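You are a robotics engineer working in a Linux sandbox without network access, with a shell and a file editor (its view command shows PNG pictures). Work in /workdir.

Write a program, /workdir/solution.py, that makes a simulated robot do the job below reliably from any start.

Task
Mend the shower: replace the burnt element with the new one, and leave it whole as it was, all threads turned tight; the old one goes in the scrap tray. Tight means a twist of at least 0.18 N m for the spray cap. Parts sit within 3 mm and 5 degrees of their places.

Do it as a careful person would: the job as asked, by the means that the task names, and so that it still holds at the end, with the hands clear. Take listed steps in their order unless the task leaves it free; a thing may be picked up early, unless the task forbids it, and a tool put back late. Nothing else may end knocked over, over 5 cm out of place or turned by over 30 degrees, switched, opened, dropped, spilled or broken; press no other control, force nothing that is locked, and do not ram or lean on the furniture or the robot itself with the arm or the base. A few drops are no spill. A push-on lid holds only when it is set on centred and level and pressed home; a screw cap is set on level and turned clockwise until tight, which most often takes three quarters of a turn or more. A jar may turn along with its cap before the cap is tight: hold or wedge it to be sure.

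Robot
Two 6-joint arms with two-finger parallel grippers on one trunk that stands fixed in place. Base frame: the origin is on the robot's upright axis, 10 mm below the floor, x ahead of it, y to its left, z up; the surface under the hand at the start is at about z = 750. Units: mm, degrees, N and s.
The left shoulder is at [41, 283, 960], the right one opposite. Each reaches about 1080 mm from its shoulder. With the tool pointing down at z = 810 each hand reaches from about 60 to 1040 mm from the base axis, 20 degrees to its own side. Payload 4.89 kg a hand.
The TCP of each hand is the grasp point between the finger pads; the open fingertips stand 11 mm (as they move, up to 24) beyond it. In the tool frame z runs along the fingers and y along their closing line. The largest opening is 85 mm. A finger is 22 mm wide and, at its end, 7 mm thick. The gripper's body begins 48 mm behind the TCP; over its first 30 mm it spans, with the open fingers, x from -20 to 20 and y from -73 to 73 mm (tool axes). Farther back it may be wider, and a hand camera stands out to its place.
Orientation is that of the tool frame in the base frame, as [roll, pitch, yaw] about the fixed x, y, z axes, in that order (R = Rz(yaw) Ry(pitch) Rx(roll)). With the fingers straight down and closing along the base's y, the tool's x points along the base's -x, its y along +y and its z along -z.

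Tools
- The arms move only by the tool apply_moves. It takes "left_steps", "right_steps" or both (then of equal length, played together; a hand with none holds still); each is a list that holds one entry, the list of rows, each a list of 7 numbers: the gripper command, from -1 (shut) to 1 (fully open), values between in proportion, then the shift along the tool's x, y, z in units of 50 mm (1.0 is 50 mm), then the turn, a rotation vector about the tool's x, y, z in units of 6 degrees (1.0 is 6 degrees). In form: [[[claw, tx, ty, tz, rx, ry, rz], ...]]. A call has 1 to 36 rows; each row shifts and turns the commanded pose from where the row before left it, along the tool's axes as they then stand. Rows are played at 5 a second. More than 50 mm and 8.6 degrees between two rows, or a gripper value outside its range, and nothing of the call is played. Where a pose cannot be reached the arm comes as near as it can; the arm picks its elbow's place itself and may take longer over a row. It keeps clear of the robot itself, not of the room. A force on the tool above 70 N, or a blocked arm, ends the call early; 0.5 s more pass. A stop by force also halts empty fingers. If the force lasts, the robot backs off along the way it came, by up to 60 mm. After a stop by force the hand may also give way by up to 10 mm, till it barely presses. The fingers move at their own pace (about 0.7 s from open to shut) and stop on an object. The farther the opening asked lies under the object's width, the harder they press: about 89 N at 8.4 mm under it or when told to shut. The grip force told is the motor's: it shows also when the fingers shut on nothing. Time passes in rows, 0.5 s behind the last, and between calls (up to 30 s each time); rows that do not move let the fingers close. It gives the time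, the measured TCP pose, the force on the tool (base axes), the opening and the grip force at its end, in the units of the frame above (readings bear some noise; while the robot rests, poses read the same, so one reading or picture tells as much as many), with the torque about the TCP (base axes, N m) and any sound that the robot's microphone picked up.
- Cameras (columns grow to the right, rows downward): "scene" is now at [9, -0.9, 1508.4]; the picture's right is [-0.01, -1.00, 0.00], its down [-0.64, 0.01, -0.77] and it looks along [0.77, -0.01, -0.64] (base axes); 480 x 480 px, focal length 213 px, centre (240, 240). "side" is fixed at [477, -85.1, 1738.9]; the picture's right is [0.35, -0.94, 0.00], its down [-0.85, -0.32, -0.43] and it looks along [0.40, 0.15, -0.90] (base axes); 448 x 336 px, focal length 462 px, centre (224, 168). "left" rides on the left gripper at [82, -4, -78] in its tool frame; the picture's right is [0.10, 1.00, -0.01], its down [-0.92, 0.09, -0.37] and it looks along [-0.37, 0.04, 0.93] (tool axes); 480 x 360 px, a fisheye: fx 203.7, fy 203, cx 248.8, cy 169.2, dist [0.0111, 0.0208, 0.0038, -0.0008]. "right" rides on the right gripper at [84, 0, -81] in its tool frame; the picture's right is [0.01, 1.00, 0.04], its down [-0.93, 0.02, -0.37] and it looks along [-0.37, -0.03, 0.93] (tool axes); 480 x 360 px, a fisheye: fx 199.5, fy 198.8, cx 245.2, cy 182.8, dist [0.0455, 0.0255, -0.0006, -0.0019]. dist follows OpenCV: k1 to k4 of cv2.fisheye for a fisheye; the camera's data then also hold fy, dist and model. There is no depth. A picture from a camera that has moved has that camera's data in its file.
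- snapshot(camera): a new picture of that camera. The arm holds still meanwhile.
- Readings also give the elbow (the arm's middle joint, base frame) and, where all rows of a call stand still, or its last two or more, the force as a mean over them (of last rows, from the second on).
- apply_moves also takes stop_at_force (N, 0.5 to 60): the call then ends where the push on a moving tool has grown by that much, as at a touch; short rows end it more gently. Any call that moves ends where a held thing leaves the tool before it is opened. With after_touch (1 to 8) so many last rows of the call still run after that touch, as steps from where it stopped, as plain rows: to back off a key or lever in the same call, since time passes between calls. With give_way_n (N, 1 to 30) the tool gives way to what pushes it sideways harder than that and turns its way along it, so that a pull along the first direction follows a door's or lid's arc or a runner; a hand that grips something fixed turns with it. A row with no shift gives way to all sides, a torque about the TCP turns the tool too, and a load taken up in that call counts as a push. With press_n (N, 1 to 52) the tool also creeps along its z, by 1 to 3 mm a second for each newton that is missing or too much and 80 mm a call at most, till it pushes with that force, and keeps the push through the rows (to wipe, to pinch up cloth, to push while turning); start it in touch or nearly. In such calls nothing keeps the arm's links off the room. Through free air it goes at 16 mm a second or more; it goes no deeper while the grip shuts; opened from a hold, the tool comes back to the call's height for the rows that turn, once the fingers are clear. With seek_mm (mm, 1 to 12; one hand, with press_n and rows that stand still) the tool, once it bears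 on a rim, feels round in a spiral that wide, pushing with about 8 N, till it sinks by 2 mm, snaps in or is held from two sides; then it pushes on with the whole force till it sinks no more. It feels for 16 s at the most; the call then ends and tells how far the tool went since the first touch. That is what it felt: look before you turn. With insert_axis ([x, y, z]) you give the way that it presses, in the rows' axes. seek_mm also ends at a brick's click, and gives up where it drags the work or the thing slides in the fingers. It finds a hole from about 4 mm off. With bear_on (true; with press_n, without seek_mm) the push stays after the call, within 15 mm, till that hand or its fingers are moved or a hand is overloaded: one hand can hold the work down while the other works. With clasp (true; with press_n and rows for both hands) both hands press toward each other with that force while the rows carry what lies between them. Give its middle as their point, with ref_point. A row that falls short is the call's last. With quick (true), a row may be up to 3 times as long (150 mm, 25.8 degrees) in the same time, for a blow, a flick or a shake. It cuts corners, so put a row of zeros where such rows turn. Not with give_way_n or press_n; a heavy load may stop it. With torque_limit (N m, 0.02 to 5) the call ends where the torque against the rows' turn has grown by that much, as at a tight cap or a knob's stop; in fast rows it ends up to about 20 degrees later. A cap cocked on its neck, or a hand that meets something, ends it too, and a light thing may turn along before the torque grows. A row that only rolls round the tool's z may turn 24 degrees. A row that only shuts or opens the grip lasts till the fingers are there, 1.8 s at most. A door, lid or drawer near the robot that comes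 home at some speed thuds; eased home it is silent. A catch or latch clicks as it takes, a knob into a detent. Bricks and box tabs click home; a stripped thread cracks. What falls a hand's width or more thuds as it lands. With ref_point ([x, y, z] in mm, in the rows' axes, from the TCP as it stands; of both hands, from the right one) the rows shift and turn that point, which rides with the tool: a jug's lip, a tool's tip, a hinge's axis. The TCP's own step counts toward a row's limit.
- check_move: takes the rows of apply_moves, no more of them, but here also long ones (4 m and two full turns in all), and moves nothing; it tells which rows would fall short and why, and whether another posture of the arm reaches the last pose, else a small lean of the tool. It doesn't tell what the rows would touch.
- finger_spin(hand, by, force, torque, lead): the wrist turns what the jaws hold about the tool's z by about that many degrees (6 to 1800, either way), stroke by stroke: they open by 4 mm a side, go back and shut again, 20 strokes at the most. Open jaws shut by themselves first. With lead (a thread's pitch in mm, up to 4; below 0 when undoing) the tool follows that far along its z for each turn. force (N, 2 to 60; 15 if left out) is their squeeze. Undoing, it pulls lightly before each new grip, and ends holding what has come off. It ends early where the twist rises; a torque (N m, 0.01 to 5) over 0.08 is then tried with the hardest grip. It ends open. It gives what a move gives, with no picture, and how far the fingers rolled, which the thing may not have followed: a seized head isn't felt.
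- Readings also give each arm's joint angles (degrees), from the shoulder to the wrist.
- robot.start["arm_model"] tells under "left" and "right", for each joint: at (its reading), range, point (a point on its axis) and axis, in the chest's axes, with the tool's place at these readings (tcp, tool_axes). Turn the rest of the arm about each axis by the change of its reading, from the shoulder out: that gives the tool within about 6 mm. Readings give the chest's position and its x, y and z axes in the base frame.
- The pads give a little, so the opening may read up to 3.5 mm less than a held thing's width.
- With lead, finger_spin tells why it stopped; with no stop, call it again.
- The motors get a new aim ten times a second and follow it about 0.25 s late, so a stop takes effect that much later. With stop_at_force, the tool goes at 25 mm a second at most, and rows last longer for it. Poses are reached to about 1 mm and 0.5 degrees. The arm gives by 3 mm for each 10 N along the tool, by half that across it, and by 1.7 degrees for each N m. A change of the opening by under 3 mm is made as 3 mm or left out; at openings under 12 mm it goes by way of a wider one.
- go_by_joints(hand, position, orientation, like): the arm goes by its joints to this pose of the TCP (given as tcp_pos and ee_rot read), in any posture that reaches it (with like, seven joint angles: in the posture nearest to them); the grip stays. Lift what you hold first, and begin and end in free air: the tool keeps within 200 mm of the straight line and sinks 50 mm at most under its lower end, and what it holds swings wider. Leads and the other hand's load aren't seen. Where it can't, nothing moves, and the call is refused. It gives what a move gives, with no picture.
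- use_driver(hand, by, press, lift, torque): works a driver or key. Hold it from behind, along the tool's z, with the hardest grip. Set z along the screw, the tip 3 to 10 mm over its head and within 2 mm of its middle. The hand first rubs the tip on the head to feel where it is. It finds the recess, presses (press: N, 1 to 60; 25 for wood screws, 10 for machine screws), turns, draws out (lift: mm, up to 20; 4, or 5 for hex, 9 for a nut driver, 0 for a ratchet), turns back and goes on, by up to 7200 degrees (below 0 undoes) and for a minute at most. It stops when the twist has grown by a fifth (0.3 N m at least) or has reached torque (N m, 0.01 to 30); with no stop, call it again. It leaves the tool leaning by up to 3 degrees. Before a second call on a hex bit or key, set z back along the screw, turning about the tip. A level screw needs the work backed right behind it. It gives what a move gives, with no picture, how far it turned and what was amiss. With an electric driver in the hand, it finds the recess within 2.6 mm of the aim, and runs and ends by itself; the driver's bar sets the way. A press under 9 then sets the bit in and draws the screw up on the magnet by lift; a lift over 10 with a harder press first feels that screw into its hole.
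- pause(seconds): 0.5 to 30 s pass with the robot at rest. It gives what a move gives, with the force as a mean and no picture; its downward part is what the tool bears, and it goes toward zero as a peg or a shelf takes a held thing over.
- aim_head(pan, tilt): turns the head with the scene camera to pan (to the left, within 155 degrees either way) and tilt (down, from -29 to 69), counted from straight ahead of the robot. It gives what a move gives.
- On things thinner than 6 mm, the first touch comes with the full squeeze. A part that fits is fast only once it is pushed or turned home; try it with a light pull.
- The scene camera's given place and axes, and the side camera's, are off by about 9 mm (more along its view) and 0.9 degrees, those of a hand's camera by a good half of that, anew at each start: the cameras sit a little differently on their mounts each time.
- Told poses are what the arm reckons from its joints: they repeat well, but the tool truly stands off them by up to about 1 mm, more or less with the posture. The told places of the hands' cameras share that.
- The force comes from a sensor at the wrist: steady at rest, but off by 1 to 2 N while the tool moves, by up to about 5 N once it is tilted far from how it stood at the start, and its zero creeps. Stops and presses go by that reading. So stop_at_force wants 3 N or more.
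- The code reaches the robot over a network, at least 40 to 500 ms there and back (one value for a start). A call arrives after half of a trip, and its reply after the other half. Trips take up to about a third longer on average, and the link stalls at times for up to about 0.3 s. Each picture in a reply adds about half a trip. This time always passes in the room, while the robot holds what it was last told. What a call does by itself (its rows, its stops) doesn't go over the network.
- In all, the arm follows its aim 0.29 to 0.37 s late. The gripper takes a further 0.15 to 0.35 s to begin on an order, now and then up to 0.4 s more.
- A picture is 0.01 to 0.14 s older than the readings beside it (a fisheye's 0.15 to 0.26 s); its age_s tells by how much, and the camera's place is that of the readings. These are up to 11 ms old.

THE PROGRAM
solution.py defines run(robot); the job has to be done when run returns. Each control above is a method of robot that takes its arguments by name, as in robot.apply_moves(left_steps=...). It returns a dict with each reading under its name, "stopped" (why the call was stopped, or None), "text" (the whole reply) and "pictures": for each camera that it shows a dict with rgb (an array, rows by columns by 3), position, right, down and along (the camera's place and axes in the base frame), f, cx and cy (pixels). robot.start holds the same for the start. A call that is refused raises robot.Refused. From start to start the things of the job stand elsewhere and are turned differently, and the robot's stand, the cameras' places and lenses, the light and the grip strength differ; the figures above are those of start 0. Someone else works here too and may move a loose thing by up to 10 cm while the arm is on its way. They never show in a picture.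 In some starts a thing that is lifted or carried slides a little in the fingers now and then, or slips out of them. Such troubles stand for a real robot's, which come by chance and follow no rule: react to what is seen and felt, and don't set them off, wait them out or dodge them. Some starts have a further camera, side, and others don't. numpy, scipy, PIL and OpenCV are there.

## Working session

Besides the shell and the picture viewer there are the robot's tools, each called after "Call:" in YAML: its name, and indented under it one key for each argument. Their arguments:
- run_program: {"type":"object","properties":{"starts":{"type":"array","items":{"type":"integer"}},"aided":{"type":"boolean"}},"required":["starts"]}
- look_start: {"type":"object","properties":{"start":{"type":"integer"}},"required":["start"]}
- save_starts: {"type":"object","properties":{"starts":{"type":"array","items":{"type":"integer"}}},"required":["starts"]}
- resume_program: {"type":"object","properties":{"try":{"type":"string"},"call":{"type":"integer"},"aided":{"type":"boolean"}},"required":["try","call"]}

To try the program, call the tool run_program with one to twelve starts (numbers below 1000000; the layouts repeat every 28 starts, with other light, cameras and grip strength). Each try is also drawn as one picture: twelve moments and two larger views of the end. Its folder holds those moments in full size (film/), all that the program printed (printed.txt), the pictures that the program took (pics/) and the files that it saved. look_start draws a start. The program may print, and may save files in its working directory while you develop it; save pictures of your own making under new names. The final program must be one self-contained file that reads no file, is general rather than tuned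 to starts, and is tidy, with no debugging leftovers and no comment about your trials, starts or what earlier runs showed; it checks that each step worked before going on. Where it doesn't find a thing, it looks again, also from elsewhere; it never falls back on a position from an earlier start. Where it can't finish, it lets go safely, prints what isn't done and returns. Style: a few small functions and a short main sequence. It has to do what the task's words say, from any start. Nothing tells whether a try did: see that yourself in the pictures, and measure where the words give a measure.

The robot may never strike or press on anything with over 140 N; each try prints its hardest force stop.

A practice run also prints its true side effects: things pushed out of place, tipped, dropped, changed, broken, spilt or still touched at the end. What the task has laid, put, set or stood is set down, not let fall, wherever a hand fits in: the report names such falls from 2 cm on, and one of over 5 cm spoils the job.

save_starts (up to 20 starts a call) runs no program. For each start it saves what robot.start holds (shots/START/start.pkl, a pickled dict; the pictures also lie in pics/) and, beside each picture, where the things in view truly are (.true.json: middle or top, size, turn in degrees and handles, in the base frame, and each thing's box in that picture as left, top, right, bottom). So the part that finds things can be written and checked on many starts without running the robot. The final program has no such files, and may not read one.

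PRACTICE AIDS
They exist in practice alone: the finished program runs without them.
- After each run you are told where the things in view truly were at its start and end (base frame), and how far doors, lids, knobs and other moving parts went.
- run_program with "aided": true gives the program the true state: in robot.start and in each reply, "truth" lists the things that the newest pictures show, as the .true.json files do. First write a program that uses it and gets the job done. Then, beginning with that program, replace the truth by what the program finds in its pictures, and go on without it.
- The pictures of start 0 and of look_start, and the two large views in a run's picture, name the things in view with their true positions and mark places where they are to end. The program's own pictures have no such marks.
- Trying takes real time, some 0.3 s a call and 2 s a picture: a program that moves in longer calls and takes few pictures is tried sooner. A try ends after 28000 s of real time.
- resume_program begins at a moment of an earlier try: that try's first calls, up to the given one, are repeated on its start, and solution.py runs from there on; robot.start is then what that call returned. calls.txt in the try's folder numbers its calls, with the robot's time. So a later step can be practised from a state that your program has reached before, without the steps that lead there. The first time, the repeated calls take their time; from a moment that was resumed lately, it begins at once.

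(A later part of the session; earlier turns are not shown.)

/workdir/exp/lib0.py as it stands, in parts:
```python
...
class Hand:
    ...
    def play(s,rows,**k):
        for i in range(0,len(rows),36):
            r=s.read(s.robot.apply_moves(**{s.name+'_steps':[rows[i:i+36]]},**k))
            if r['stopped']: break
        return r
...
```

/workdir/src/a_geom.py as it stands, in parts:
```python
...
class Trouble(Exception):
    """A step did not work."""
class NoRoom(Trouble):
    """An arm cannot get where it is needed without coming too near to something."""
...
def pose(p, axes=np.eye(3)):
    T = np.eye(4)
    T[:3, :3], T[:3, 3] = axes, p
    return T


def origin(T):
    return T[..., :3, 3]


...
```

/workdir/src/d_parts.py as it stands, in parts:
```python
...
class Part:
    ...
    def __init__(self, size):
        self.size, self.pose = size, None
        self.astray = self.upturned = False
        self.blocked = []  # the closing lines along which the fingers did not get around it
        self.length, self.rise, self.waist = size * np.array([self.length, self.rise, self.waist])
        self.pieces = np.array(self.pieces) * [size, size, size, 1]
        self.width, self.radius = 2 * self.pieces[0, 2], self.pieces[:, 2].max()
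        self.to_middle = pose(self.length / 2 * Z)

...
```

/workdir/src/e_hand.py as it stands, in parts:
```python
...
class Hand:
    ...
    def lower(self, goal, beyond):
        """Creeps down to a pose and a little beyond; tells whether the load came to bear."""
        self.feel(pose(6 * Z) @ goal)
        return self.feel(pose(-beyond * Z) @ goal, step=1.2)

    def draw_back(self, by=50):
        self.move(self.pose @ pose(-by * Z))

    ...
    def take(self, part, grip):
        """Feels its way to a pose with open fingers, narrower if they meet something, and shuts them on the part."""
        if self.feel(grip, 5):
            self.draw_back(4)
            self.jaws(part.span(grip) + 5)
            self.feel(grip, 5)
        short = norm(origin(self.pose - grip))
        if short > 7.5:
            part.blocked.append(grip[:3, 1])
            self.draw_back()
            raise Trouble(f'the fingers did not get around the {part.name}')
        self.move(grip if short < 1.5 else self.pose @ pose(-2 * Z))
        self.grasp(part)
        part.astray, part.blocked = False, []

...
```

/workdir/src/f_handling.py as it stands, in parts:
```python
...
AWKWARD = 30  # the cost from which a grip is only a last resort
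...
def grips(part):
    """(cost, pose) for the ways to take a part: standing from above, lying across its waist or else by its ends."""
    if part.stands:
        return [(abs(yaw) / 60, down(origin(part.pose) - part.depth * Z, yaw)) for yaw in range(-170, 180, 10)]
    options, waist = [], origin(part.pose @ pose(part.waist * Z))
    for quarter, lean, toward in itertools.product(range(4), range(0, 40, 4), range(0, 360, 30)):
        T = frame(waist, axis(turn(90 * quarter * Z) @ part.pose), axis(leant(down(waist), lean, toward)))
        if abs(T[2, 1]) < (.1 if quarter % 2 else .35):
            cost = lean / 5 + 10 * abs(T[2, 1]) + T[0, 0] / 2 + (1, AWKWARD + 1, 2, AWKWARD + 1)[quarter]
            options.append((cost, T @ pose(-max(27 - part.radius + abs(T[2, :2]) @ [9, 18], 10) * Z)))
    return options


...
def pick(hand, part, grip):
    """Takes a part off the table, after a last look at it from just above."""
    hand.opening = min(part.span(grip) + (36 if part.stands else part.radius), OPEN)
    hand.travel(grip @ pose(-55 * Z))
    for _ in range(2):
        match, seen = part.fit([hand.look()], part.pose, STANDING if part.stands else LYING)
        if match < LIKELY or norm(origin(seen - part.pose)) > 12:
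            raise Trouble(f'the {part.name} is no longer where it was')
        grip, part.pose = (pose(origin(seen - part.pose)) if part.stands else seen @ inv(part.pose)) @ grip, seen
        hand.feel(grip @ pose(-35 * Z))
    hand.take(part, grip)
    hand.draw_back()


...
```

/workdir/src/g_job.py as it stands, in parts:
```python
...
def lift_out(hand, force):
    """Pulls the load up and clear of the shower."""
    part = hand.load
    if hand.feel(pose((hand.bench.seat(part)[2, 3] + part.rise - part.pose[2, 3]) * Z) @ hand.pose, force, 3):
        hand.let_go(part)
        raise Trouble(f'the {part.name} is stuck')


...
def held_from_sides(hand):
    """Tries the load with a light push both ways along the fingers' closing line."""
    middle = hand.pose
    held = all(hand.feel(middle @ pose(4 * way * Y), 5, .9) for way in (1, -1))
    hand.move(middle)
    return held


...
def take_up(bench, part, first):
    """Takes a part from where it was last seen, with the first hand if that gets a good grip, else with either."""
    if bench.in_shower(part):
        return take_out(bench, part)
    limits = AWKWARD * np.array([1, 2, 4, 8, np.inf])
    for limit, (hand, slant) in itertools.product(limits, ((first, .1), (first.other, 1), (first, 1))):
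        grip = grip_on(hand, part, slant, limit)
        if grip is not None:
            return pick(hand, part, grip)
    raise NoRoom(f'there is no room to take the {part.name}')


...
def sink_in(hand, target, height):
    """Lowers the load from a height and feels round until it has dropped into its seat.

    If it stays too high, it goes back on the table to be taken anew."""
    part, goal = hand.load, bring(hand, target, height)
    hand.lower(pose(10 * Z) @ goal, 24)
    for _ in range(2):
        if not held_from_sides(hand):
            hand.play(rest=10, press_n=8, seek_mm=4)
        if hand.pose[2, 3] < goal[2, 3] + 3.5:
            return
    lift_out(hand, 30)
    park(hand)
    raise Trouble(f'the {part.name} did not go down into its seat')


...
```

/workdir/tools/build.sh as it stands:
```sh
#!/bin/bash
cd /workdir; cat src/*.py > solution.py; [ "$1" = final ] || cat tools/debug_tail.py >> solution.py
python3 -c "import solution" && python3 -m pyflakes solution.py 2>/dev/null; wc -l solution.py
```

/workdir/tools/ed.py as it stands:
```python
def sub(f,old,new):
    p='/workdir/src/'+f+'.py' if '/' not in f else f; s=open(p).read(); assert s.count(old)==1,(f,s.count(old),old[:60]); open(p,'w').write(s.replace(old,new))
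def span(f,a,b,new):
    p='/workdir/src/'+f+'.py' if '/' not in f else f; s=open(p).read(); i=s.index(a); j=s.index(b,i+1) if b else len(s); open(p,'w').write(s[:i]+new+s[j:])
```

```bash
cd /workdir && cat > /tmp/p.py <<'E'
import sys; sys.path.insert(0,'tools')
from ed import *
span('g_job','''    hand.lower(pose(10 * Z) @ goal, 24)''','''    lift_out(hand, 30)''','''    low_enough = goal[2, 3] + 3.5
    hand.lower(pose(10 * Z) @ goal, 24)
    for _ in range(2):
        if (part is hand.bench.cap or hand.pose[2, 3] < low_enough) and held_from_sides(hand):
            return
        hand.play(rest=10, press_n=8, seek_mm=4)
        if hand.pose[2, 3] < low_enough:
            return
''')
sub('g_job','np.array([1, 2, 4, 8, np.inf])','np.array([1, 2, 4.6])')
sub('f_handling','''        if abs(T[2, 1]) < (.1 if quarter % 2 else .35):
            cost = lean / 5 + 10 * abs(T[2, 1]) + T[0, 0] / 2 + (1, AWKWARD + 1, 2, AWKWARD + 1)[quarter]
''','''        endwise = quarter % 2
        if abs(T[2, 1]) < (.1 if endwise else .35) and not (endwise and lean > 12):
            cost = lean / 5 + 10 * abs(T[2, 1]) + (T[0, 0] + quarter) / 2 + AWKWARD * endwise
''')
sub('f_handling','''    """Takes a part off the table, after a last look at it from just above."""''','''    """Takes a part off the table, after a last look that it is still there and has not rolled."""''')
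sub('f_handling','''        grip, part.pose = (pose(origin(seen - part.pose)) if part.stands else seen @ inv(part.pose)) @ grip, seen
''','''        if not part.stands:
            grip, part.pose = seen @ inv(part.pose) @ grip, seen
''')
sub('e_hand','''            part.blocked.append(grip[:3, 1])
            self.draw_back()
            raise Trouble(''','''            part.blocked = [*part.blocked[-2:], grip[:3, 1]]
            self.draw_back()
            raise NoRoom(''')
sub('d_parts','# the closing lines along','# the last closing lines along')
E
python3 /tmp/p.py; tools/build.sh; awk 'length>120' src/*.py
```

```text
1736 solution.py
```

Call:
run_program:
  starts: [25,145,133,150,151,152,153,154,155,156,157,165]
  aided: true

```text
start 25: the program ran to its end; ended at 852 s after 362 calls; force stops 0; side effects: none; picture: runs/043_start25/film.png
truly, at the start (base frame, mm): new element middle [764.0, -333.0, 743.0], turned -85.0 degrees; spray cap middle [838.0, -166.0, 839.0], turned -96.0 degrees; scrap top [852.0, 94.0, 734.0], turned -87.0 degrees
truly, at the end (base frame, mm): heating cup middle [838.0, -165.0, 835.0], turned -96.0 degrees; new element middle [838.0, -166.0, 826.0], turned 84.0 degrees; spray cap middle [838.0, -166.0, 839.0], turned 94.0 degrees; burnt element middle [850.0, 87.0, 747.0], turned 93.0 degrees; scrap top [853.0, 94.0, 734.0], turned -87.0 degrees
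Trying to plug the new element in: the fingers did not get around the new element.
The shower is mended.
calls 362 real 675 s cpu 59 s

start 145: the program ran to its end; ended at 805 s after 330 calls; force stops 0; side effects: none; picture: runs/043_start145/film.png
truly, at the start (base frame, mm): new element middle [886.0, -274.0, 742.0], turned -108.0 degrees; spray cap middle [816.0, 52.0, 827.0], turned 1.0 degrees; scrap top [802.0, 333.0, 735.0], turned -99.0 degrees; hand torch middle [569.0, 325.0, 814.0], turned -160.0 degrees; hand soap bottle middle [647.0, 156.0, 858.0], turned 155.0 degrees; tallow tub middle [701.0, -383.0, 826.0], turned 17.0 degrees; scrap tray middle [802.0, 333.0, 745.0], turned -99.0 degrees; wooden block middle [852.0, -171.0, 740.0], turned -73.0 degrees
truly, at the end (base frame, mm): new element middle [816.0, 52.0, 816.0], turned -86.0 degrees; spray cap middle [816.0, 52.0, 826.0], turned 119.0 degrees; burnt element middle [804.0, 338.0, 746.0], turned 9.0 degrees; scrap top [802.0, 333.0, 735.0], turned -99.0 degrees; hand torch middle [569.0, 325.0, 814.0], turned -160.0 degrees; tallow tub middle [701.0, -383.0, 826.0], turned 17.0 degrees
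Trying to plug the new element in: there is no room to take the new element.
Trying to plug the new element in: there is no room to take the new element.
Trying to plug the new element in: there is no room to take the new element.
Trying to plug the new element in: there is no room to take the new element.
The shower is mended.
calls 330 real 616 s cpu 60 s

start 133: the program ran to its end; ended at 814 s after 308 calls; force stops 0; side effects: none; picture: runs/043_start133/film.png
truly, at the start (base frame, mm): new element middle [881.0, -394.0, 744.0], turned 31.0 degrees; spray cap middle [885.0, -190.0, 831.0], turned -99.0 degrees; scrap top [936.0, 72.0, 736.0], turned -114.0 degrees; wooden block middle [859.0, -464.0, 741.0], turned -124.0 degrees
truly, at the end (base frame, mm): new element middle [885.0, -190.0, 820.0], turned -98.0 degrees; spray cap middle [885.0, -190.0, 831.0], turned -33.0 degrees; burnt element middle [936.0, 77.0, 748.0], turned 70.0 degrees; scrap top [936.0, 72.0, 736.0], turned -114.0 degrees
Trying to plug the new element in: the new element slipped out of the fingers.
The shower is mended.
calls 308 real 619 s cpu 58 s

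start 150: the program ran to its end; ended at 731 s after 292 calls; force stops 0; side effects: none; picture: runs/043_start150/film.png
truly, at the start (base frame, mm): new element middle [692.0, -277.0, 749.0], turned 142.0 degrees; spray cap middle [861.0, -111.0, 839.0], turned 46.0 degrees; scrap top [904.0, 134.0, 741.0], turned -94.0 degrees; hair cream tub middle [670.0, 176.0, 812.0], turned -114.0 degrees
truly, at the end (base frame, mm): heating cup middle [720.0, -530.0, 764.0], turned -100.0 degrees; new element middle [692.0, -277.0, 749.0], turned 142.0 degrees; spray cap middle [571.0, -440.0, 767.0], turned -75.0 degrees; burnt element middle [1025.0, 47.0, 749.0], turned 10.0 degrees; scrap top [904.0, 134.0, 741.0], turned -94.0 degrees
Trying to pull the burnt element out and lay it in the scrap tray: the burnt element slipped out of the fingers.
Trying to pull the burnt element out and lay it in the scrap tray: there is no room to take the burnt element.
Trying to pull the burnt element out and lay it in the scrap tray: there is no room to take the burnt element.
Trying to pull the burnt element out and lay it in the scrap tray: there is no room to take the burnt element.
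Trying to pull the burnt element out and lay it in the scrap tray: there is no room to take the burnt element.
Trying to pull the burnt element out and lay it in the scrap tray: there is no room to take the burnt element.
Trying to pull the burnt element out and lay it in the scrap tray: there is no room to take the burnt element.
Trying to pull the burnt element out and lay it in the scrap tray: there is no room to take the burnt element.
Trying to pull the burnt element out and lay it in the scrap tray: there is no room to take the burnt element.
Trying to pull the burnt element out and lay it in the scrap tray: there is no room to take the burnt element.
Not done: pull the burnt element out and lay it in the scrap tray, find the socket's holes, plug the new element in, put the heating cup back, screw the spray cap on, turn the spray cap tight
calls 292 real 544 s cpu 80 s

start 151: the program ran to its end; ended at 730 s after 295 calls; force stops 0; side effects: none; picture: runs/043_start151/film.png
truly, at the start (base frame, mm): new element middle [824.0, -181.0, 743.0], turned -117.0 degrees; spray cap middle [850.0, 71.0, 827.0], turned -86.0 degrees; scrap top [838.0, 360.0, 735.0], turned -70.0 degrees; citric acid beaker middle [661.0, 28.0, 776.0], turned -131.0 degrees
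truly, at the end (base frame, mm): new element middle [850.0, 71.0, 816.0], turned -86.0 degrees; spray cap middle [850.0, 71.0, 827.0], turned -72.0 degrees; burnt element middle [835.0, 354.0, 747.0], turned 129.0 degrees; scrap top [838.0, 360.0, 735.0], turned -70.0 degrees
The shower is mended.
calls 295 real 587 s cpu 55 s

start 152: the program ran to its end; ended at 718 s after 307 calls; force stops 0; side effects: none; picture: runs/043_start152/film.png
truly, at the start (base frame, mm): new element middle [957.0, -213.0, 751.0], turned 52.0 degrees; spray cap middle [848.0, 21.0, 846.0], turned 163.0 degrees; scrap top [794.0, 278.0, 742.0], turned -92.0 degrees; scrap tray middle [794.0, 278.0, 752.0], turned -92.0 degrees; hair cream tub middle [688.0, -134.0, 814.0], turned -72.0 degrees
truly, at the end (base frame, mm): new element middle [848.0, 21.0, 832.0], turned -86.0 degrees; spray cap middle [848.0, 21.0, 844.0], turned 31.0 degrees; burnt element middle [796.0, 279.0, 755.0], turned 69.0 degrees; scrap top [794.0, 279.0, 742.0], turned -92.0 degrees
Trying to plug the new element in: the new element is no longer where it was.
The shower is mended.
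calls 307 real 575 s cpu 56 s

start 153: the program ran to its end; ended at 708 s after 290 calls; force stops 0; side effects: none; picture: runs/043_start153/film.png
truly, at the start (base frame, mm): new element middle [743.0, -158.0, 762.0], turned -137.0 degrees; spray cap middle [828.0, 17.0, 859.0], turned 132.0 degrees; scrap top [798.0, 311.0, 753.0], turned -92.0 degrees; hand soap bottle middle [685.0, 549.0, 877.0], turned 75.0 degrees; scrap tray middle [798.0, 311.0, 764.0], turned -92.0 degrees
truly, at the end (base frame, mm): new element middle [828.0, 17.0, 845.0], turned -87.0 degrees; spray cap middle [828.0, 17.0, 857.0], turned -79.0 degrees; burnt element middle [805.0, 308.0, 766.0], turned 70.0 degrees; scrap top [798.0, 311.0, 753.0], turned -92.0 degrees; hand soap bottle middle [685.0, 549.0, 877.0], turned 75.0 degrees
The shower is mended.
calls 290 real 571 s cpu 55 s

start 154: the program ran to its end; ended at 797 s after 322 calls; force stops 0; side effects: none; picture: runs/043_start154/film.png
truly, at the start (base frame, mm): new element middle [878.0, -141.0, 743.0], turned -93.0 degrees; spray cap middle [906.0, 130.0, 828.0], turned -82.0 degrees; scrap top [869.0, 420.0, 735.0], turned -81.0 degrees; hair cream tub middle [699.0, -268.0, 806.0], turned 158.0 degrees; glued pipe middle [819.0, -29.0, 786.0], turned -83.0 degrees; scrap tray middle [869.0, 420.0, 746.0], turned -81.0 degrees
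truly, at the end (base frame, mm): new element middle [906.0, 130.0, 817.0], turned -81.0 degrees; spray cap middle [906.0, 130.0, 828.0], turned 4.0 degrees; burnt element middle [867.0, 424.0, 747.0], turned 10.0 degrees; scrap top [869.0, 420.0, 735.0], turned -81.0 degrees
The shower is mended.
calls 322 real 622 s cpu 58 s

start 155: the program ran to its end; ended at 926 s after 336 calls; force stops 0; side effects: none; picture: runs/043_start155/film.png
truly, at the start (base frame, mm): new element middle [758.0, -321.0, 757.0], turned -125.0 degrees; spray cap middle [830.0, -20.0, 842.0], turned -7.0 degrees; scrap top [869.0, 273.0, 749.0], turned -104.0 degrees; wooden block middle [763.0, -242.0, 773.0], turned 138.0 degrees; scrap tray middle [869.0, 273.0, 760.0], turned -104.0 degrees
truly, at the end (base frame, mm): heating cup middle [830.0, -20.0, 838.0], turned -98.0 degrees; new element middle [830.0, -20.0, 831.0], turned 86.0 degrees; spray cap middle [830.0, -20.0, 842.0], turned 91.0 degrees; burnt element middle [859.0, 261.0, 761.0], turned 113.0 degrees; scrap top [869.0, 273.0, 749.0], turned -104.0 degrees
The shower is mended.
calls 336 real 709 s cpu 59 s

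start 156: the program ran to its end; ended at 755 s after 309 calls; force stops 0; side effects: none; picture: runs/043_start156/film.png
truly, at the start (base frame, mm): new element middle [809.0, -4.0, 758.0], turned -95.0 degrees; spray cap middle [856.0, 224.0, 855.0], turned 27.0 degrees; scrap top [801.0, 475.0, 749.0], turned -89.0 degrees; tallow tub middle [584.0, 409.0, 841.0], turned 107.0 degrees
truly, at the end (base frame, mm): new element middle [856.0, 224.0, 842.0], turned -77.0 degrees; spray cap middle [856.0, 224.0, 854.0], turned 116.0 degrees; burnt element middle [800.0, 469.0, 762.0], turned -9.0 degrees; scrap top [801.0, 475.0, 749.0], turned -89.0 degrees; tallow tub middle [584.0, 409.0, 841.0], turned 107.0 degrees
Trying to screw the spray cap on: the spray cap is no longer where it was.
The shower is mended.
calls 309 real 585 s cpu 59 s

start 157: the program ran to its end; ended at 877 s after 355 calls; force stops 0; side effects: none; picture: runs/043_start157/film.png
truly, at the start (base frame, mm): new element middle [833.0, -540.0, 755.0], turned -63.0 degrees; spray cap middle [824.0, -268.0, 853.0], turned -29.0 degrees; scrap top [861.0, 8.0, 746.0], turned -88.0 degrees; cotton pad pack middle [701.0, -167.0, 834.0], turned -58.0 degrees; citric acid beaker middle [670.0, -311.0, 787.0], turned 46.0 degrees
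truly, at the end (base frame, mm): heating cup middle [824.0, -268.0, 848.0], turned -103.0 degrees; new element middle [824.0, -268.0, 840.0], turned -102.0 degrees; spray cap middle [824.0, -268.0, 852.0], turned -36.0 degrees; burnt element middle [857.0, 10.0, 759.0], turned -142.0 degrees; scrap top [862.0, 7.0, 746.0], turned -88.0 degrees; citric acid beaker middle [670.0, -311.0, 787.0], turned 46.0 degrees
Trying to plug the new element in: the new element slipped out of the fingers.
The shower is mended.
calls 355 real 681 s cpu 63 s

start 165: the program ran to its end; ended at 894 s after 322 calls; force stops 0; side effects: none; picture: runs/043_start165/film.png
truly, at the start (base frame, mm): new element middle [763.0, -344.0, 743.0], turned -91.0 degrees; spray cap middle [838.0, -166.0, 839.0], turned -96.0 degrees; scrap top [852.0, 93.0, 734.0], turned -87.0 degrees; hair cream tub middle [619.0, -536.0, 806.0], turned -57.0 degrees; wooden block middle [865.0, -377.0, 756.0], turned -44.0 degrees
truly, at the end (base frame, mm): heating cup middle [838.0, -167.0, 835.0], turned -96.0 degrees; new element middle [838.0, -166.0, 826.0], turned -97.0 degrees; spray cap middle [838.0, -166.0, 839.0], turned 37.0 degrees; burnt element middle [857.0, 95.0, 747.0], turned 74.0 degrees; scrap top [852.0, 93.0, 734.0], turned -87.0 degrees; hair cream tub middle [619.0, -536.0, 806.0], turned -57.0 degrees
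The shower is mended.
calls 322 real 645 s cpu 55 s
```

```bash
cd /workdir && ls && wc -l src/* && cat tools/build.sh && ls runs | tail -15
```

```text
cache
exp
pics
rcache
runs
shots
solution.py
solution_038.py
src
src_v1
src_v2
src_v3
src_v4
src_v5
src_v6
start0
tools
v
vcache
  165 src/a_geom.py
  116 src/b_view.py
  187 src/c_table.py
  265 src/d_parts.py
  277 src/e_hand.py
  270 src/f_handling.py
  374 src/g_job.py
 1654 total
#!/bin/bash
cd /workdir; cat src/*.py > solution.py; [ "$1" = final ] || cat tools/debug_tail.py >> solution.py
python3 -c "import solution" && python3 -m pyflakes solution.py 2>/dev/null; wc -l solution.py
042_start148
042_start149
042_start25
043_start133
043_start145
043_start150
043_start151
043_start152
043_start153
043_start154
043_start155
043_start156
043_start157
043_start165
043_start25
```

```bash
cd /workdir && cat src/g_job.py
```

```text
# ---------------------------------------------------------------- work at the shower

PITCH, THREAD = 2.5, 6.  # of the cap's thread: its lead per turn and its length
TIGHT = .45  # N m; well over the 0.18 that is asked


def free_yaws(hand, top):
    """The widest range of yaw, up to 240 degrees, through which a hand on the cap has room to turn."""
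    yaws = np.arange(-200, 201, 10)
    room = hand.room_to_enter(np.array([down(top - 20 * Z, yaw) for yaw in yaws]), 60)
    spans = [(a, b) for a in range(len(yaws)) for b in range(a + 6, min(a + 25, len(yaws)))]
    a, b = max(spans, key=lambda s: s[1] - s[0] + min(room[s[0]:s[1] + 1].min(), 12) - abs(sum(s) - 40) / 20)
    return yaws[a], yaws[b]


def reach_in(bench, part, yaw):
    """Takes hold of a part that stands in the shower."""
    hand = bench.worker
    part.pose = down(at_height(origin(bench.socket), part.pose[2, 3]), yaw)
    hand.opening = min(part.width + 28, OPEN)
    hand.travel(part.pose @ pose(-38 * Z))
    hand.take(part, part.pose @ pose(part.depth * Z))


def lift_out(hand, force):
    """Pulls the load up and clear of the shower."""
    part = hand.load
    if hand.feel(pose((hand.bench.seat(part)[2, 3] + part.rise - part.pose[2, 3]) * Z) @ hand.pose, force, 3):
        hand.let_go(part)
        raise Trouble(f'the {part.name} is stuck')


def holds_fast(hand):
    """Tries the load with a light pull."""
    return hand.feel(pose(7 * Z) @ hand.pose, 5, 1)


def held_from_sides(hand):
    """Tries the load with a light push both ways along the fingers' closing line."""
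    middle = hand.pose
    held = all(hand.feel(middle @ pose(4 * way * Y), 5, .9) for way in (1, -1))
    hand.move(middle)
    return held


def twist(hand, by, **options):
    """Turns the hand about the shower's axis, following the thread; tells whether it was stopped."""
    centre, angles = origin(hand.bench.socket), np.linspace(0, by, int(abs(by) / 7.5) + 2)[1:]
    return hand.play([pose(centre + PITCH * a / 360 * Z) @ turn(a * Z) @ pose(-centre) @ hand.pose for a in angles],
                     **options)


def regrip(hand, yaw):
    part = hand.load
    top = down(at_height(origin(hand.bench.socket), part.pose[2, 3]), yaw)
    hand.release(part)
    hand.move(top @ pose(part.depth * Z))
    part.pose = top
    hand.grasp(part)


def unscrew(bench):
    """Turns the cap until it comes free, with the hardest grip if that takes long."""
    hand, (first, last) = bench.worker, bench.yaws
    reach_in(bench, bench.cap, first)
    for turned in range(0, 2400, last - first):
        if turned > 1000:
            hand.jaws(0)
        twist(hand, last - first)
        if not holds_fast(hand):
            break
        regrip(hand, first)


def take_out(bench, part):
    """Takes a part out of the shower: the cap is unscrewed, the cup lifted and an element pulled."""
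    hand = bench.worker
    if part is bench.cap:
        unscrew(bench)
    else:
        reach_in(bench, part, np.mean(bench.yaws))
    if isinstance(part, Element):
        hand.jaws(0)
        lift_out(hand, 60)
        hand.jaws(part.width - SQUEEZE)
    else:
        lift_out(hand, 20)


def take_up(bench, part, first):
    """Takes a part from where it was last seen, with the first hand if that gets a good grip, else with either."""
    if bench.in_shower(part):
        return take_out(bench, part)
    limits = AWKWARD * np.array([1, 2, 4.6])
    for limit, (hand, slant) in itertools.product(limits, ((first, .1), (first.other, 1), (first, 1))):
        grip = grip_on(hand, part, slant, limit)
        if grip is not None:
            return pick(hand, part, grip)
    raise NoRoom(f'there is no room to take the {part.name}')


def fetch(bench, part):
    """Gets a part into the working hand, held by its top."""
    worker, helper = bench.worker, bench.worker.other
    for _ in range(10):
        hand = bench.holder(part)
        if hand is None:
            locate(bench, part)
            take_up(bench, part, worker if part.stands else helper)
        elif part.upturned or hand is helper and hand.offers_top:
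            hand_over(hand)
        elif hand is worker and hand.by_top:
            return
        else:
            pass_over_table(hand)
    raise NoRoom(f'the {part.name} could not be taken by its top')


def sink_in(hand, target, height):
    """Lowers the load from a height and feels round until it has dropped into its seat.

    If it stays too high, it goes back on the table to be taken anew."""
    part, goal = hand.load, bring(hand, target, height)
    low_enough = goal[2, 3] + 3.5
    hand.lower(pose(10 * Z) @ goal, 24)
    for _ in range(2):
        if (part is hand.bench.cap or hand.pose[2, 3] < low_enough) and held_from_sides(hand):
            return
        hand.play(rest=10, press_n=8, seek_mm=4)
        if hand.pose[2, 3] < low_enough:
            return
    lift_out(hand, 30)
    park(hand)
    raise Trouble(f'the {part.name} did not go down into its seat')


def leave_seated(hand):
    """Lets go of the load and sees that it stands in its seat."""
    part = hand.load
    hand.let_go(part)
    height = height_in_shower(hand.bench, part)
    part.astray = height is None or not -4.5 < height < 3
    if part.astray:
        raise Trouble(f'the {part.name} is not in its seat')


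def press_home(bench, part):
    """Pushes on an element in the socket with the shut fingers, ever harder until it has snapped in."""
    hand, top = bench.worker, down(origin(bench.seat(part)), np.mean(bench.yaws))
    hand.jaws(0)
    hand.travel(top @ pose(-34 * Z))
    touched = hand.feel(top @ pose(-14 * Z), step=1.2)
    for push in (20, 38, 55) if touched else ():
        hand.feel(top @ pose(16 * Z), push, 1.3)
        if bench.plugged:
            break
    hand.draw_back(20)


def roomiest(hand, targets):
    """Of some poses of the load in the shower, the one that leaves the hand the most room."""
    poses = np.array(targets) @ inv(hand.hold)
    room = hand.room_to_enter(poses, 50)
    turns = [norm(turn_between(down(Z, np.mean(hand.bench.yaws)), T)) for T in poses]
    return targets[np.argmax(np.minimum(room, 15) - np.array(turns) / 60)]


# ---------------------------------------------------------------- the steps of the job

def survey_table(bench):
    """find the shower and the tray"""
    views = survey(bench)
    for k, hand in enumerate(bench.hands):
        hand.white[:] = np.median([on_table(view, view.rgb) for view in views[k::2]], axis=0)
    views += [View(bench.robot.start['pictures'][hand.name], hand.mount, hand.white) for hand in bench.hands]
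    points, eyes = calibrate(views, bench.mounts)
    bench.views, bench.table = views, table_height(views)
    bench.relief = relief = Relief(views, points, eyes, bench.table)
    centre = np.array([800, 0, bench.table])
    is_board, board, along = spot_oblong(views, centre + 12 * Z, 700, 31, off_board, relief.within)
    is_tray, tray, tray_along = spot_oblong(views, centre + 25 * Z, 700, 3, off_tray, relief.within)
    if is_board < .25 or is_tray < .4:
        raise Trouble('the shower or the tray was not seen')
    bench.socket = down(at_height(board + 36 * along, bench.table + 72))
    bench.tray = frame(at_height(tray, bench.table + 4), tray_along, Z)
    relief.settle(tray, tray_along, (110, 88), 35)
    relief.settle(board + 22 * along, along, (160, 92), 25)
    relief.settle(board - 40 * along, along, (80, 30), 70)
    relief.settle(board + 36 * along, along, (52, 52), 85)
    bench.worker = bench.nearer(origin(bench.socket))


def measure_shower(bench):
    """measure the shower"""
    hand, top = bench.worker, pose(Cap.rise * Z) @ bench.socket
    match, top, size = spot_holes(hand.look_at(origin(top) - 30 * Z), top, 50, np.arange(.88, 1.13, .04))
    if match < LIKELY:
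        survey_table(bench)
        raise Trouble('the spray cap was not seen')
    bench.yaws = free_yaws(hand, origin(top))
    views = look_around(bench, origin(top) + 40 * Z)
    tops = [origin(spot_holes(view, top, 20, size + np.array([-.03, 0, .03]))[1]) for view in views]
    calibrate(bench.views + views, bench.mounts)
    bench.table = table_height(bench.views, bench.table)
    _, top, size = spot_holes(views[1], down(nearest_to_rays(views, tops)), 6, np.arange(.86, 1.15, .02))
    top, size = fit_holes(views, top, size, [.5, .5, .8, 0, 0, 2, .01])
    bench.parts = [kind(size) for kind in (Cap, Cup, BurntElement, Element)]
    bench.cap, bench.cup, bench.burnt, bench.new = bench.parts
    bench.socket = down(origin(top) - bench.cap.rise * Z)
    for part in bench.parts:
        part.pose = bench.seat(part)
    bench.new.pose = bench.new.find(bench.views, np.array([750, 0, bench.table]), 680, bench.relief.within)[1]
    bench.relief.settle(bench.new.middle, level(heading(axis(bench.new.pose))), (60, 42), 25)


def put_aside(bench, part):
    """Takes a part off the shower, stands it on the table and sees that it is there."""
    if not bench.holder(part):
        locate(bench, part)
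        if not bench.in_shower(part):
            return
        take_out(bench, part)
    park(bench.worker)
    locate(bench, part)


def remove_cap(bench):
    """unscrew the spray cap"""
    put_aside(bench, bench.cap)


def remove_cup(bench):
    """lift the heating cup off"""
    put_aside(bench, bench.cup)


def look_at_tray(bench, hand):
    """Sees where the tray stands now; gives the picture."""
    for _ in range(3):
        was = origin(bench.tray) + 21 * Z
        view = hand.look_at(was + 30 * Z)
        match, now, along = spot_oblong([view], was, 260, 3, off_tray, bench.relief.within)
        bench.tray = frame(now - 21 * Z, along, Z)
        if match > .4 and norm(now - was) < 20:
            bench.relief.settle(now, along, (80, 58), 35)
            return view
    raise Trouble('the scrap tray was not seen')


def scrap_burnt(bench):
    """pull the burnt element out and lay it in the scrap tray"""
    burnt = bench.burnt
    look_at_tray(bench, bench.holder(burnt) or bench.nearer(origin(bench.tray)))
    for _ in range(3):
        if not bench.holder(burnt):
            locate(bench, burnt)
            if bench.in_tray(burnt):
                return
            take_up(bench, burnt, bench.nearer(origin(bench.tray)))
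        hand = bench.holder(burnt)
        if hand is bench.nearer(origin(bench.tray)) or resting_pose(hand, [(0, origin(bench.tray))]) is not None:
            break
        pass_over_table(hand)
    set_down(hand, [(0, origin(bench.tray))])
    match, seen = burnt.find([look_at_tray(bench, hand)], origin(bench.tray), 150, bench.relief.open_ground)
    if match > SURE:
        burnt.pose = seen
    if not bench.in_tray(burnt):
        raise Trouble('the burnt element is not in the tray')


def measure_socket(bench):
    """find the socket's holes"""
    match, socket = fit_socket(look_around(bench, origin(bench.socket) + 60 * Z), bench.socket, bench.new.size)
    if match < MATCH:
        raise Trouble('the socket was not seen')
    bench.socket = socket


def fit_element(bench):
    """plug the new element in"""
    hand, new = bench.worker, bench.new
    fetch(bench, new)
    hand.jaws(0)
    bench.heard = ''
    pins = measure_element(hand)
    sink_in(hand, roomiest(hand, [bench.seat(new) @ turn((roll - pins) * Z) for roll in (0, 180)]), 38)
    leave_seated(hand)
    press_home(bench, new)
    if not bench.plugged:
        raise Trouble('the new element did not go home')


def fit_cup(bench):
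    """put the heating cup back"""
    hand, cup = bench.worker, bench.cup
    if not bench.plugged:
        remove_cup(bench)
        fit_element(bench)
    fetch(bench, cup)
    sink_in(hand, down(origin(bench.seat(cup)), np.mean(bench.yaws)), cup.length + 10)
    leave_seated(hand)
    if not bench.plugged:
        raise Trouble('the new element came loose under the cup')


def fit_cap(bench):
    """screw the spray cap on"""
    hand, cap, (first, last) = bench.worker, bench.cap, bench.yaws
    fetch(bench, cap)
    sink_in(hand, down(origin(bench.seat(cap)) + THREAD * Z, last), cap.length + 4)
    for _ in range(0, 1500, last - first):
        if twist(hand, first - last, press_n=5, torque_limit=.3):
            break
        regrip(hand, last)
    leave_seated(hand)


def tighten_cap(bench):
    """turn the spray cap tight"""
    hand = bench.worker
    reach_in(bench, bench.cap, np.mean(bench.yaws))
    slack = hand.torque[2]
    for nudge in range(40):
        if nudge == 20:
            hand.jaws(0)
        twist(hand, -.8)
        tight = hand.torque[2] - slack > TIGHT
        if tight:
            break
    hand.let_go(bench.cap)
    if not tight:
        raise Trouble('the spray cap did not get tight')


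def stand_clear(bench):
    """take the hands away"""
    for hand in bench.hands:
        if hand.load:
            park(hand)
        if hand.pose[2, 3] < ROUGH_TABLE + TALLEST:
            hand.rest()


STEPS = (survey_table, measure_shower, remove_cap, remove_cup, scrap_burnt, measure_socket,
         fit_element, fit_cup, fit_cap, tighten_cap)


def attempt(step, bench, tries=10):
    """Does a step, beginning it anew after a trouble, and with empty hands after every third; tells if it got done.

    Arms and things are reckoned somewhat larger than they are; where room lacks, some of that margin is given up."""
    bench.leeway = 5
    for failures in range(tries):
        try:
            if failures and failures % 3 == 0:
                stand_clear(bench)
            step(bench)
            return True
        except Exception as trouble:
            print(f'Trying to {step.__doc__}: {trouble}.')
            if isinstance(trouble, Lost):
                break
            bench.leeway = min(bench.leeway + 6 * isinstance(trouble, NoRoom), 41)
    return False


def run(robot):
    bench = Bench(robot)
    left_over = list(itertools.dropwhile(lambda step: attempt(step, bench), STEPS))
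    attempt(stand_clear, bench)
    print('Not done: ' + ', '.join(step.__doc__ for step in left_over) if left_over else 'The shower is mended.')
```

```bash
cd /workdir && cat src/f_handling.py
```

```text
# ---------------------------------------------------------------- finding and handling the parts

# The left hand's poses for the survey (x, y, z, yaw, lean, toward); the right hand mirrors them.
SURVEY = [(640, 130, 1120, 25, 0, 0), (810, 150, 1100, 0, -8, 0), (880, 300, 1100, -90, 15, 0),
          (900, 480, 1110, -140, 20, 0), (780, 480, 1110, 0, 35, 90), (600, 330, 1130, 0, 40, -90)]
AWKWARD = 30  # the cost from which a grip is only a last resort


def survey(bench):
    """Pictures of the whole table from both hands, taken high above it and each time from other places."""
    views, shift = [], np.array(next(bench.standpoints))
    for (*place, yaw, lean, toward), hand in itertools.product(SURVEY, bench.hands):
        hand.move(leant(down((place + shift) * [1, hand.side, 1], hand.side * yaw), lean, hand.side * toward))
        views.append(hand.look())
    return views


def look_around(bench, place, sides=(1, 0, -1)):
    """Pictures of the shower from some sides, with the working hand at a place over it."""
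    hand, views = bench.worker, []
    hand.opening = OPEN
    for side in sides:
        hand.travel(down(place, np.mean(bench.yaws) + side * min(np.ptp(bench.yaws) / 2, 90)))
        views.append(hand.look())
    return views


def height_in_shower(bench, part):
    """Looks how far a part stands over its seat in the shower; None if it is not there."""
    seat = bench.seat(part)
    views = look_around(bench, origin(seat) + 45 * Z, (1, -1))
    match, seen = part.fit_along(views, seat, (0, -10))
    if match > FAINT:
        height = seen[2, 3] - seat[2, 3]
        part.pose = pose(max(height, 0) * Z) @ seat
        return height


def look_for(bench, part, place):
    """Looks for a part about a place on the table, and again from right above what may be it."""
    for _ in range(3):
        hand, place = bench.nearer(place), at_height(place, bench.table)
        view = hand.look_at(place + part.radius * Z)
        match, found = part.find([view], place, 150, bench.relief.open_ground)
        was, place = place, origin(found @ part.to_middle)
        if match < LIKELY or norm((place - was)[:2]) < 35:
            break
    if match < SURE:
        return False
    part.pose = found
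    if part.astray:
        views = [view, hand.look_at(place - 80 * level(hand.outward(place)))]
        part.pose = part.fit(views, found, (2, 2, 5, 0, 0, 0) if part.stands else (5, 3, 3, 8, 0, 0))[1]
    part.upturned = part.stands and not part.shows_top(view)
    return True


def locate(bench, part):
    """Finds a part, looking first where it was and then ever farther off, in up to three staggered rounds."""
    for shift in (0, 6, 12):
        if bench.in_shower(part) and (not part.astray or height_in_shower(bench, part) is not None):
            return
        some = np.s_[shift::17, shift::17]
        places = bench.relief.cells[some][bench.relief.inland[some] > 20]
        for place in sorted([part.middle, *places], key=lambda p: norm(p - part.middle)):
            with contextlib.suppress(NoRoom):
                if look_for(bench, part, place):
                    return
    raise Lost(f'the {part.name} was not found')


def grips(part):
    """(cost, pose) for the ways to take a part: standing from above, lying across its waist or else by its ends."""
    if part.stands:
        return [(abs(yaw) / 60, down(origin(part.pose) - part.depth * Z, yaw)) for yaw in range(-170, 180, 10)]
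    options, waist = [], origin(part.pose @ pose(part.waist * Z))
    for quarter, lean, toward in itertools.product(range(4), range(0, 40, 4), range(0, 360, 30)):
        T = frame(waist, axis(turn(90 * quarter * Z) @ part.pose), axis(leant(down(waist), lean, toward)))
        endwise = quarter % 2
        if abs(T[2, 1]) < (.1 if endwise else .35) and not (endwise and lean > 12):
            cost = lean / 5 + 10 * abs(T[2, 1]) + (T[0, 0] + quarter) / 2 + AWKWARD * endwise
            options.append((cost, T @ pose(-max(27 - part.radius + abs(T[2, :2]) @ [9, 18], 10) * Z)))
    return options


def crowding(bench, part, grip):
    """The cost of a grip whose fingers come down on another part, on something tall, or where they were stopped."""
    fingers = placed(grip, (part.span(grip) / 2 + 18) * np.array([Y, -Y]))
    near = [norm((fingers - other.middle)[:, :2], axis=1) < other.radius + 18
            for other in bench.loose_parts() if other is not part]
    tall = bench.relief.at(bench.relief.height, fingers) > 50
    return AWKWARD * (1.4 * np.any([*near, tall]) + 2.4 * sum((line @ grip[:3, 1]) ** 2 for line in part.blocked))


def grip_on(hand, part, slant, limit):
    """The best pose in which to take a part, or None; slant is how far the hand may hang over a lying part's top."""
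    return hand.easiest([(cost + crowding(hand.bench, part, T), T) for cost, T in grips(part)
                         if part.stands or axis(T) @ axis(part.pose) < slant], 55, limit=limit)


def pick(hand, part, grip):
    """Takes a part off the table, after a last look that it is still there and has not rolled."""
    hand.opening = min(part.span(grip) + (36 if part.stands else part.radius), OPEN)
    hand.travel(grip @ pose(-55 * Z))
    for _ in range(2):
        match, seen = part.fit([hand.look()], part.pose, STANDING if part.stands else LYING)
        if match < LIKELY or norm(origin(seen - part.pose)) > 12:
            raise Trouble(f'the {part.name} is no longer where it was')
        if not part.stands:
            grip, part.pose = seen @ inv(part.pose) @ grip, seen
        hand.feel(grip @ pose(-35 * Z))
    hand.take(part, grip)
    hand.draw_back()


def inspect(hand):
    """Looks how the element sits in the fingers, and corrects its hold.

    Held by its top, it is seen well only along its axis and across the line of sight."""
    part, view, guess = hand.load, hand.look(), hand.pose @ hand.hold
    if hand.by_top:
        guess = part.fit_along([view], guess, (-10, 0, 10))[1]
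    match, seen = part.fit([view], guess, ASKEW)
    was, now = (placed(inv(hand.pose) @ T, np.outer((0, part.length), Z)) for T in (guess, seen))
    top, foot = was + (now - was) * (Y if hand.by_top else 1)
    if match > MATCH:
        hand.hold = frame(top, hand.hold[:3, 0], foot - top)


def bring(hand, target, height):
    """Carries the load to a height over a pose; gives the tool's pose that would put it there."""
    hand.travel(pose(height * Z) @ target @ inv(hand.hold))
    if hand.load is hand.bench.new:
        inspect(hand)
        hand.move(pose(height * Z) @ target @ inv(hand.hold))
    return target @ inv(hand.hold)


def free_spots(hand, wish):
    """(cost, place) for the best places on the table: clear of all things, easy for a hand and near a wish."""
    relief = hand.bench.relief
    gap = 10 * ndimage.distance_transform_edt((relief.height == 0) & (blur(relief.plainness, 1.5) > .4))
    for part in hand.bench.loose_parts():
        gap = np.minimum(gap, norm((relief.cells - part.middle)[..., :2], axis=-1) - part.radius)
    clear = ((gap > 50) & (relief.inland > 70))[::3, ::3]
    places, gap, inland = (each[::3, ::3][clear] for each in (relief.cells, gap, relief.inland))
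    costs = norm((places - wish)[:, :2], axis=1) / 80 - np.minimum(gap, 130) / 15 - np.minimum(inland, 150) / 25
    costs += cramp(hand.room_to_enter(np.array([down(place + 25 * Z) for place in places]), 100))
    return [(costs[k], places[k]) for k in np.argsort(costs)[:80]]


def attitudes(hand):
    """(cost, pose) for the ways in which a hand can put its load down at the origin: upright, or as flat as may be."""
    part, options = hand.load, []
    if hand.by_top and not isinstance(part, Element):
        return [(abs(yaw) / 60, down(part.length * Z, yaw)) for yaw in (0, -45, 45, -90, 90)]
    for lean, way, roll in itertools.product((0, 12, 24, 35, 45, 55), range(0, 360, 20), (0, 180, 150, -150)):
        tool = leant(down(Z, way + roll), lean, way)
        middle = tool @ hand.hold @ part.to_middle
        slope = abs(axis(middle)[2])
        if slope < (.85 if isinstance(part, Element) else .2) and abs(tool[2, 1]) < .1 + slope:
            height = part.length / 2 * slope + part.radius * np.sqrt(1 - slope ** 2)
            options.append((14 * slope + lean / 40, pose(height * Z, middle[:3, :3]) @ inv(part.to_middle)))
    return options


def resting_pose(hand, spots):
    """The best pose in which a hand can leave its load at one of some (cost, place), or None."""
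    ways = [(cost, T @ inv(hand.hold)) for cost, T in attitudes(hand)]
    goal = hand.easiest([(cost + more, pose(place) @ T) for cost, place in spots for more, T in ways], 60)
    return None if goal is None else goal @ hand.hold


def set_down(hand, spots):
    """Lowers the load at the best of some places until it bears, lets go and draws back."""
    part, target = hand.load, resting_pose(hand, spots)
    if target is None:
        raise NoRoom(f'there is no room to set the {part.name} down')
    if not hand.lower(bring(hand, target, 45), 18) or norm(origin(part.pose - target)) > 35:
        hand.move(pose(40 * Z) @ hand.pose)
        raise Trouble(f'the {part.name} did not come to rest where it should')
    hand.let_go(part)


def park(hand):
    """Leaves the load on a free place on the hand's own side."""
    set_down(hand, free_spots(hand, [660, hand.bench.socket[1, 3] + 220 * hand.side, 0]))


def pass_over_table(hand):
    """Leaves the load where the other hand can take it with ease."""
    set_down(hand, free_spots(hand.other, [600, 0, 0]))


def facing(hand, place, lean, roll=0.):
    """A tool pose at a meeting place that leans toward the other hand; at a roll of 90 the camera is underneath."""
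    return place @ leant(down(0 * Z), lean, -90 * hand.side) @ turn(roll * hand.side * Z)


def meeting_place(bench, part):
    """The pose along whose y the hands meet: roomy, low, near a part, and away from table edge, shower and tray."""
    relief = bench.relief
    places = np.array([pose([x, y, bench.table + z]) @ turn(yaw * Z) for yaw in (0, -15, 15, -30, 30)
                       for x in range(440, 900, 25) for y in range(-350, 351, 50) for z in range(95, 380, 35)])
    points = origin(places)
    room = relief.distance(points) - 50
    for hand, lean, roll in itertools.product(bench.hands, (42, 55, 66), (-100, 0, 100)):
        room = np.minimum(room, hand.room_to_enter(facing(hand, places, lean, roll) @ pose(-20 * Z), 85))
    gaps = [relief.at(relief.inland, points)] + [norm((points - origin(T))[:, :2], axis=1)
                                                 for T in (bench.socket, bench.tray)]
    risk = [30, 20, 20] @ np.exp(-(gaps / (50 + .55 * (points[:, 2] - bench.table))))
    return places[np.argmin(risk + np.maximum(22 - room, 0) + norm(points - part.middle, axis=1) / 300)]


def hand_over(giver):
    """Passes the load between a hand that has it across its waist and one that has it by its top.

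    If the end that is offered turns out to be the foot, the giver keeps it and notes that."""
    part, taker, place = giver.load, giver.other, meeting_place(giver.bench, giver.load)
    by_top, across = (giver, taker) if giver.by_top else (taker, giver)
    lean = 45 if giver.by_top else np.degrees(np.arccos(axis(giver.hold)[2])) / 2
    target = facing(by_top, place, lean) @ pose(-part.waist * Z)
    grips = {by_top: target @ pose(min(part.depth, 0) * Z),
             across: facing(across, place, lean, -90 if axis(giver.hold)[0] < -.7 else 90) @ pose(-14 * Z)}
    target = frame(origin(target), np.cross(grips[giver][:3, 1], axis(target)), axis(target))
    bring(giver, target, 0)
    taker.opening = min(2 * part.radius + 18, OPEN)
    taker.travel(grips[taker] @ pose(-70 * Z), alone=False)
    part.upturned = False
    if taker is by_top and not part.shows_top(taker.look()):
        giver.hold = giver.hold @ pose(part.length * Z) @ turn(180 * Y)
        return
    taker.take(part, grips[taker])
    giver.release(part)
    giver.draw_back(80)


def show_foot(hand, place, lean, roll, steps):
    """Shows the load's foot to the other hand's camera; gives the picture and the pose seen in it."""
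    other, part = hand.other, hand.load
    hand.move(facing(hand, place, lean, roll) @ pose(-57 * Z))
    other.move(facing(other, place, lean, 90) @ pose(-35 * Z))
    view = other.look()
    match, seen = part.fit([view], part.pose, steps)
    if match < LIKELY:
        other.draw_back()
        raise Trouble(f'the {part.name} was not seen in the fingers')
    return view, seen


def measure_element(hand):
    """Corrects the hold of the element by views from opposite sides; gives the roll of its pins."""
    part, other, place = hand.load, hand.other, meeting_place(hand.bench, hand.load)
    other.opening = OPEN
    for each in (hand, other):
        each.travel(facing(each, place, 55, 90) @ pose(-80 * Z), alone=False)
    inspect(hand)
    both = 0
    for roll in (90, -90):
        seen = show_foot(hand, place, 55, roll, ASKEW)[1]
        both = both + inv(hand.pose) @ seen
    hand.hold = frame(origin(both) / 2, X, axis(both))
    inspect(hand)
    pins = part.pin_roll(*show_foot(hand, place, 66, -90, STANDING))
    other.draw_back()
    if pins is None:
        raise Trouble(f'the pins of the {part.name} were not seen')
    return pins
```

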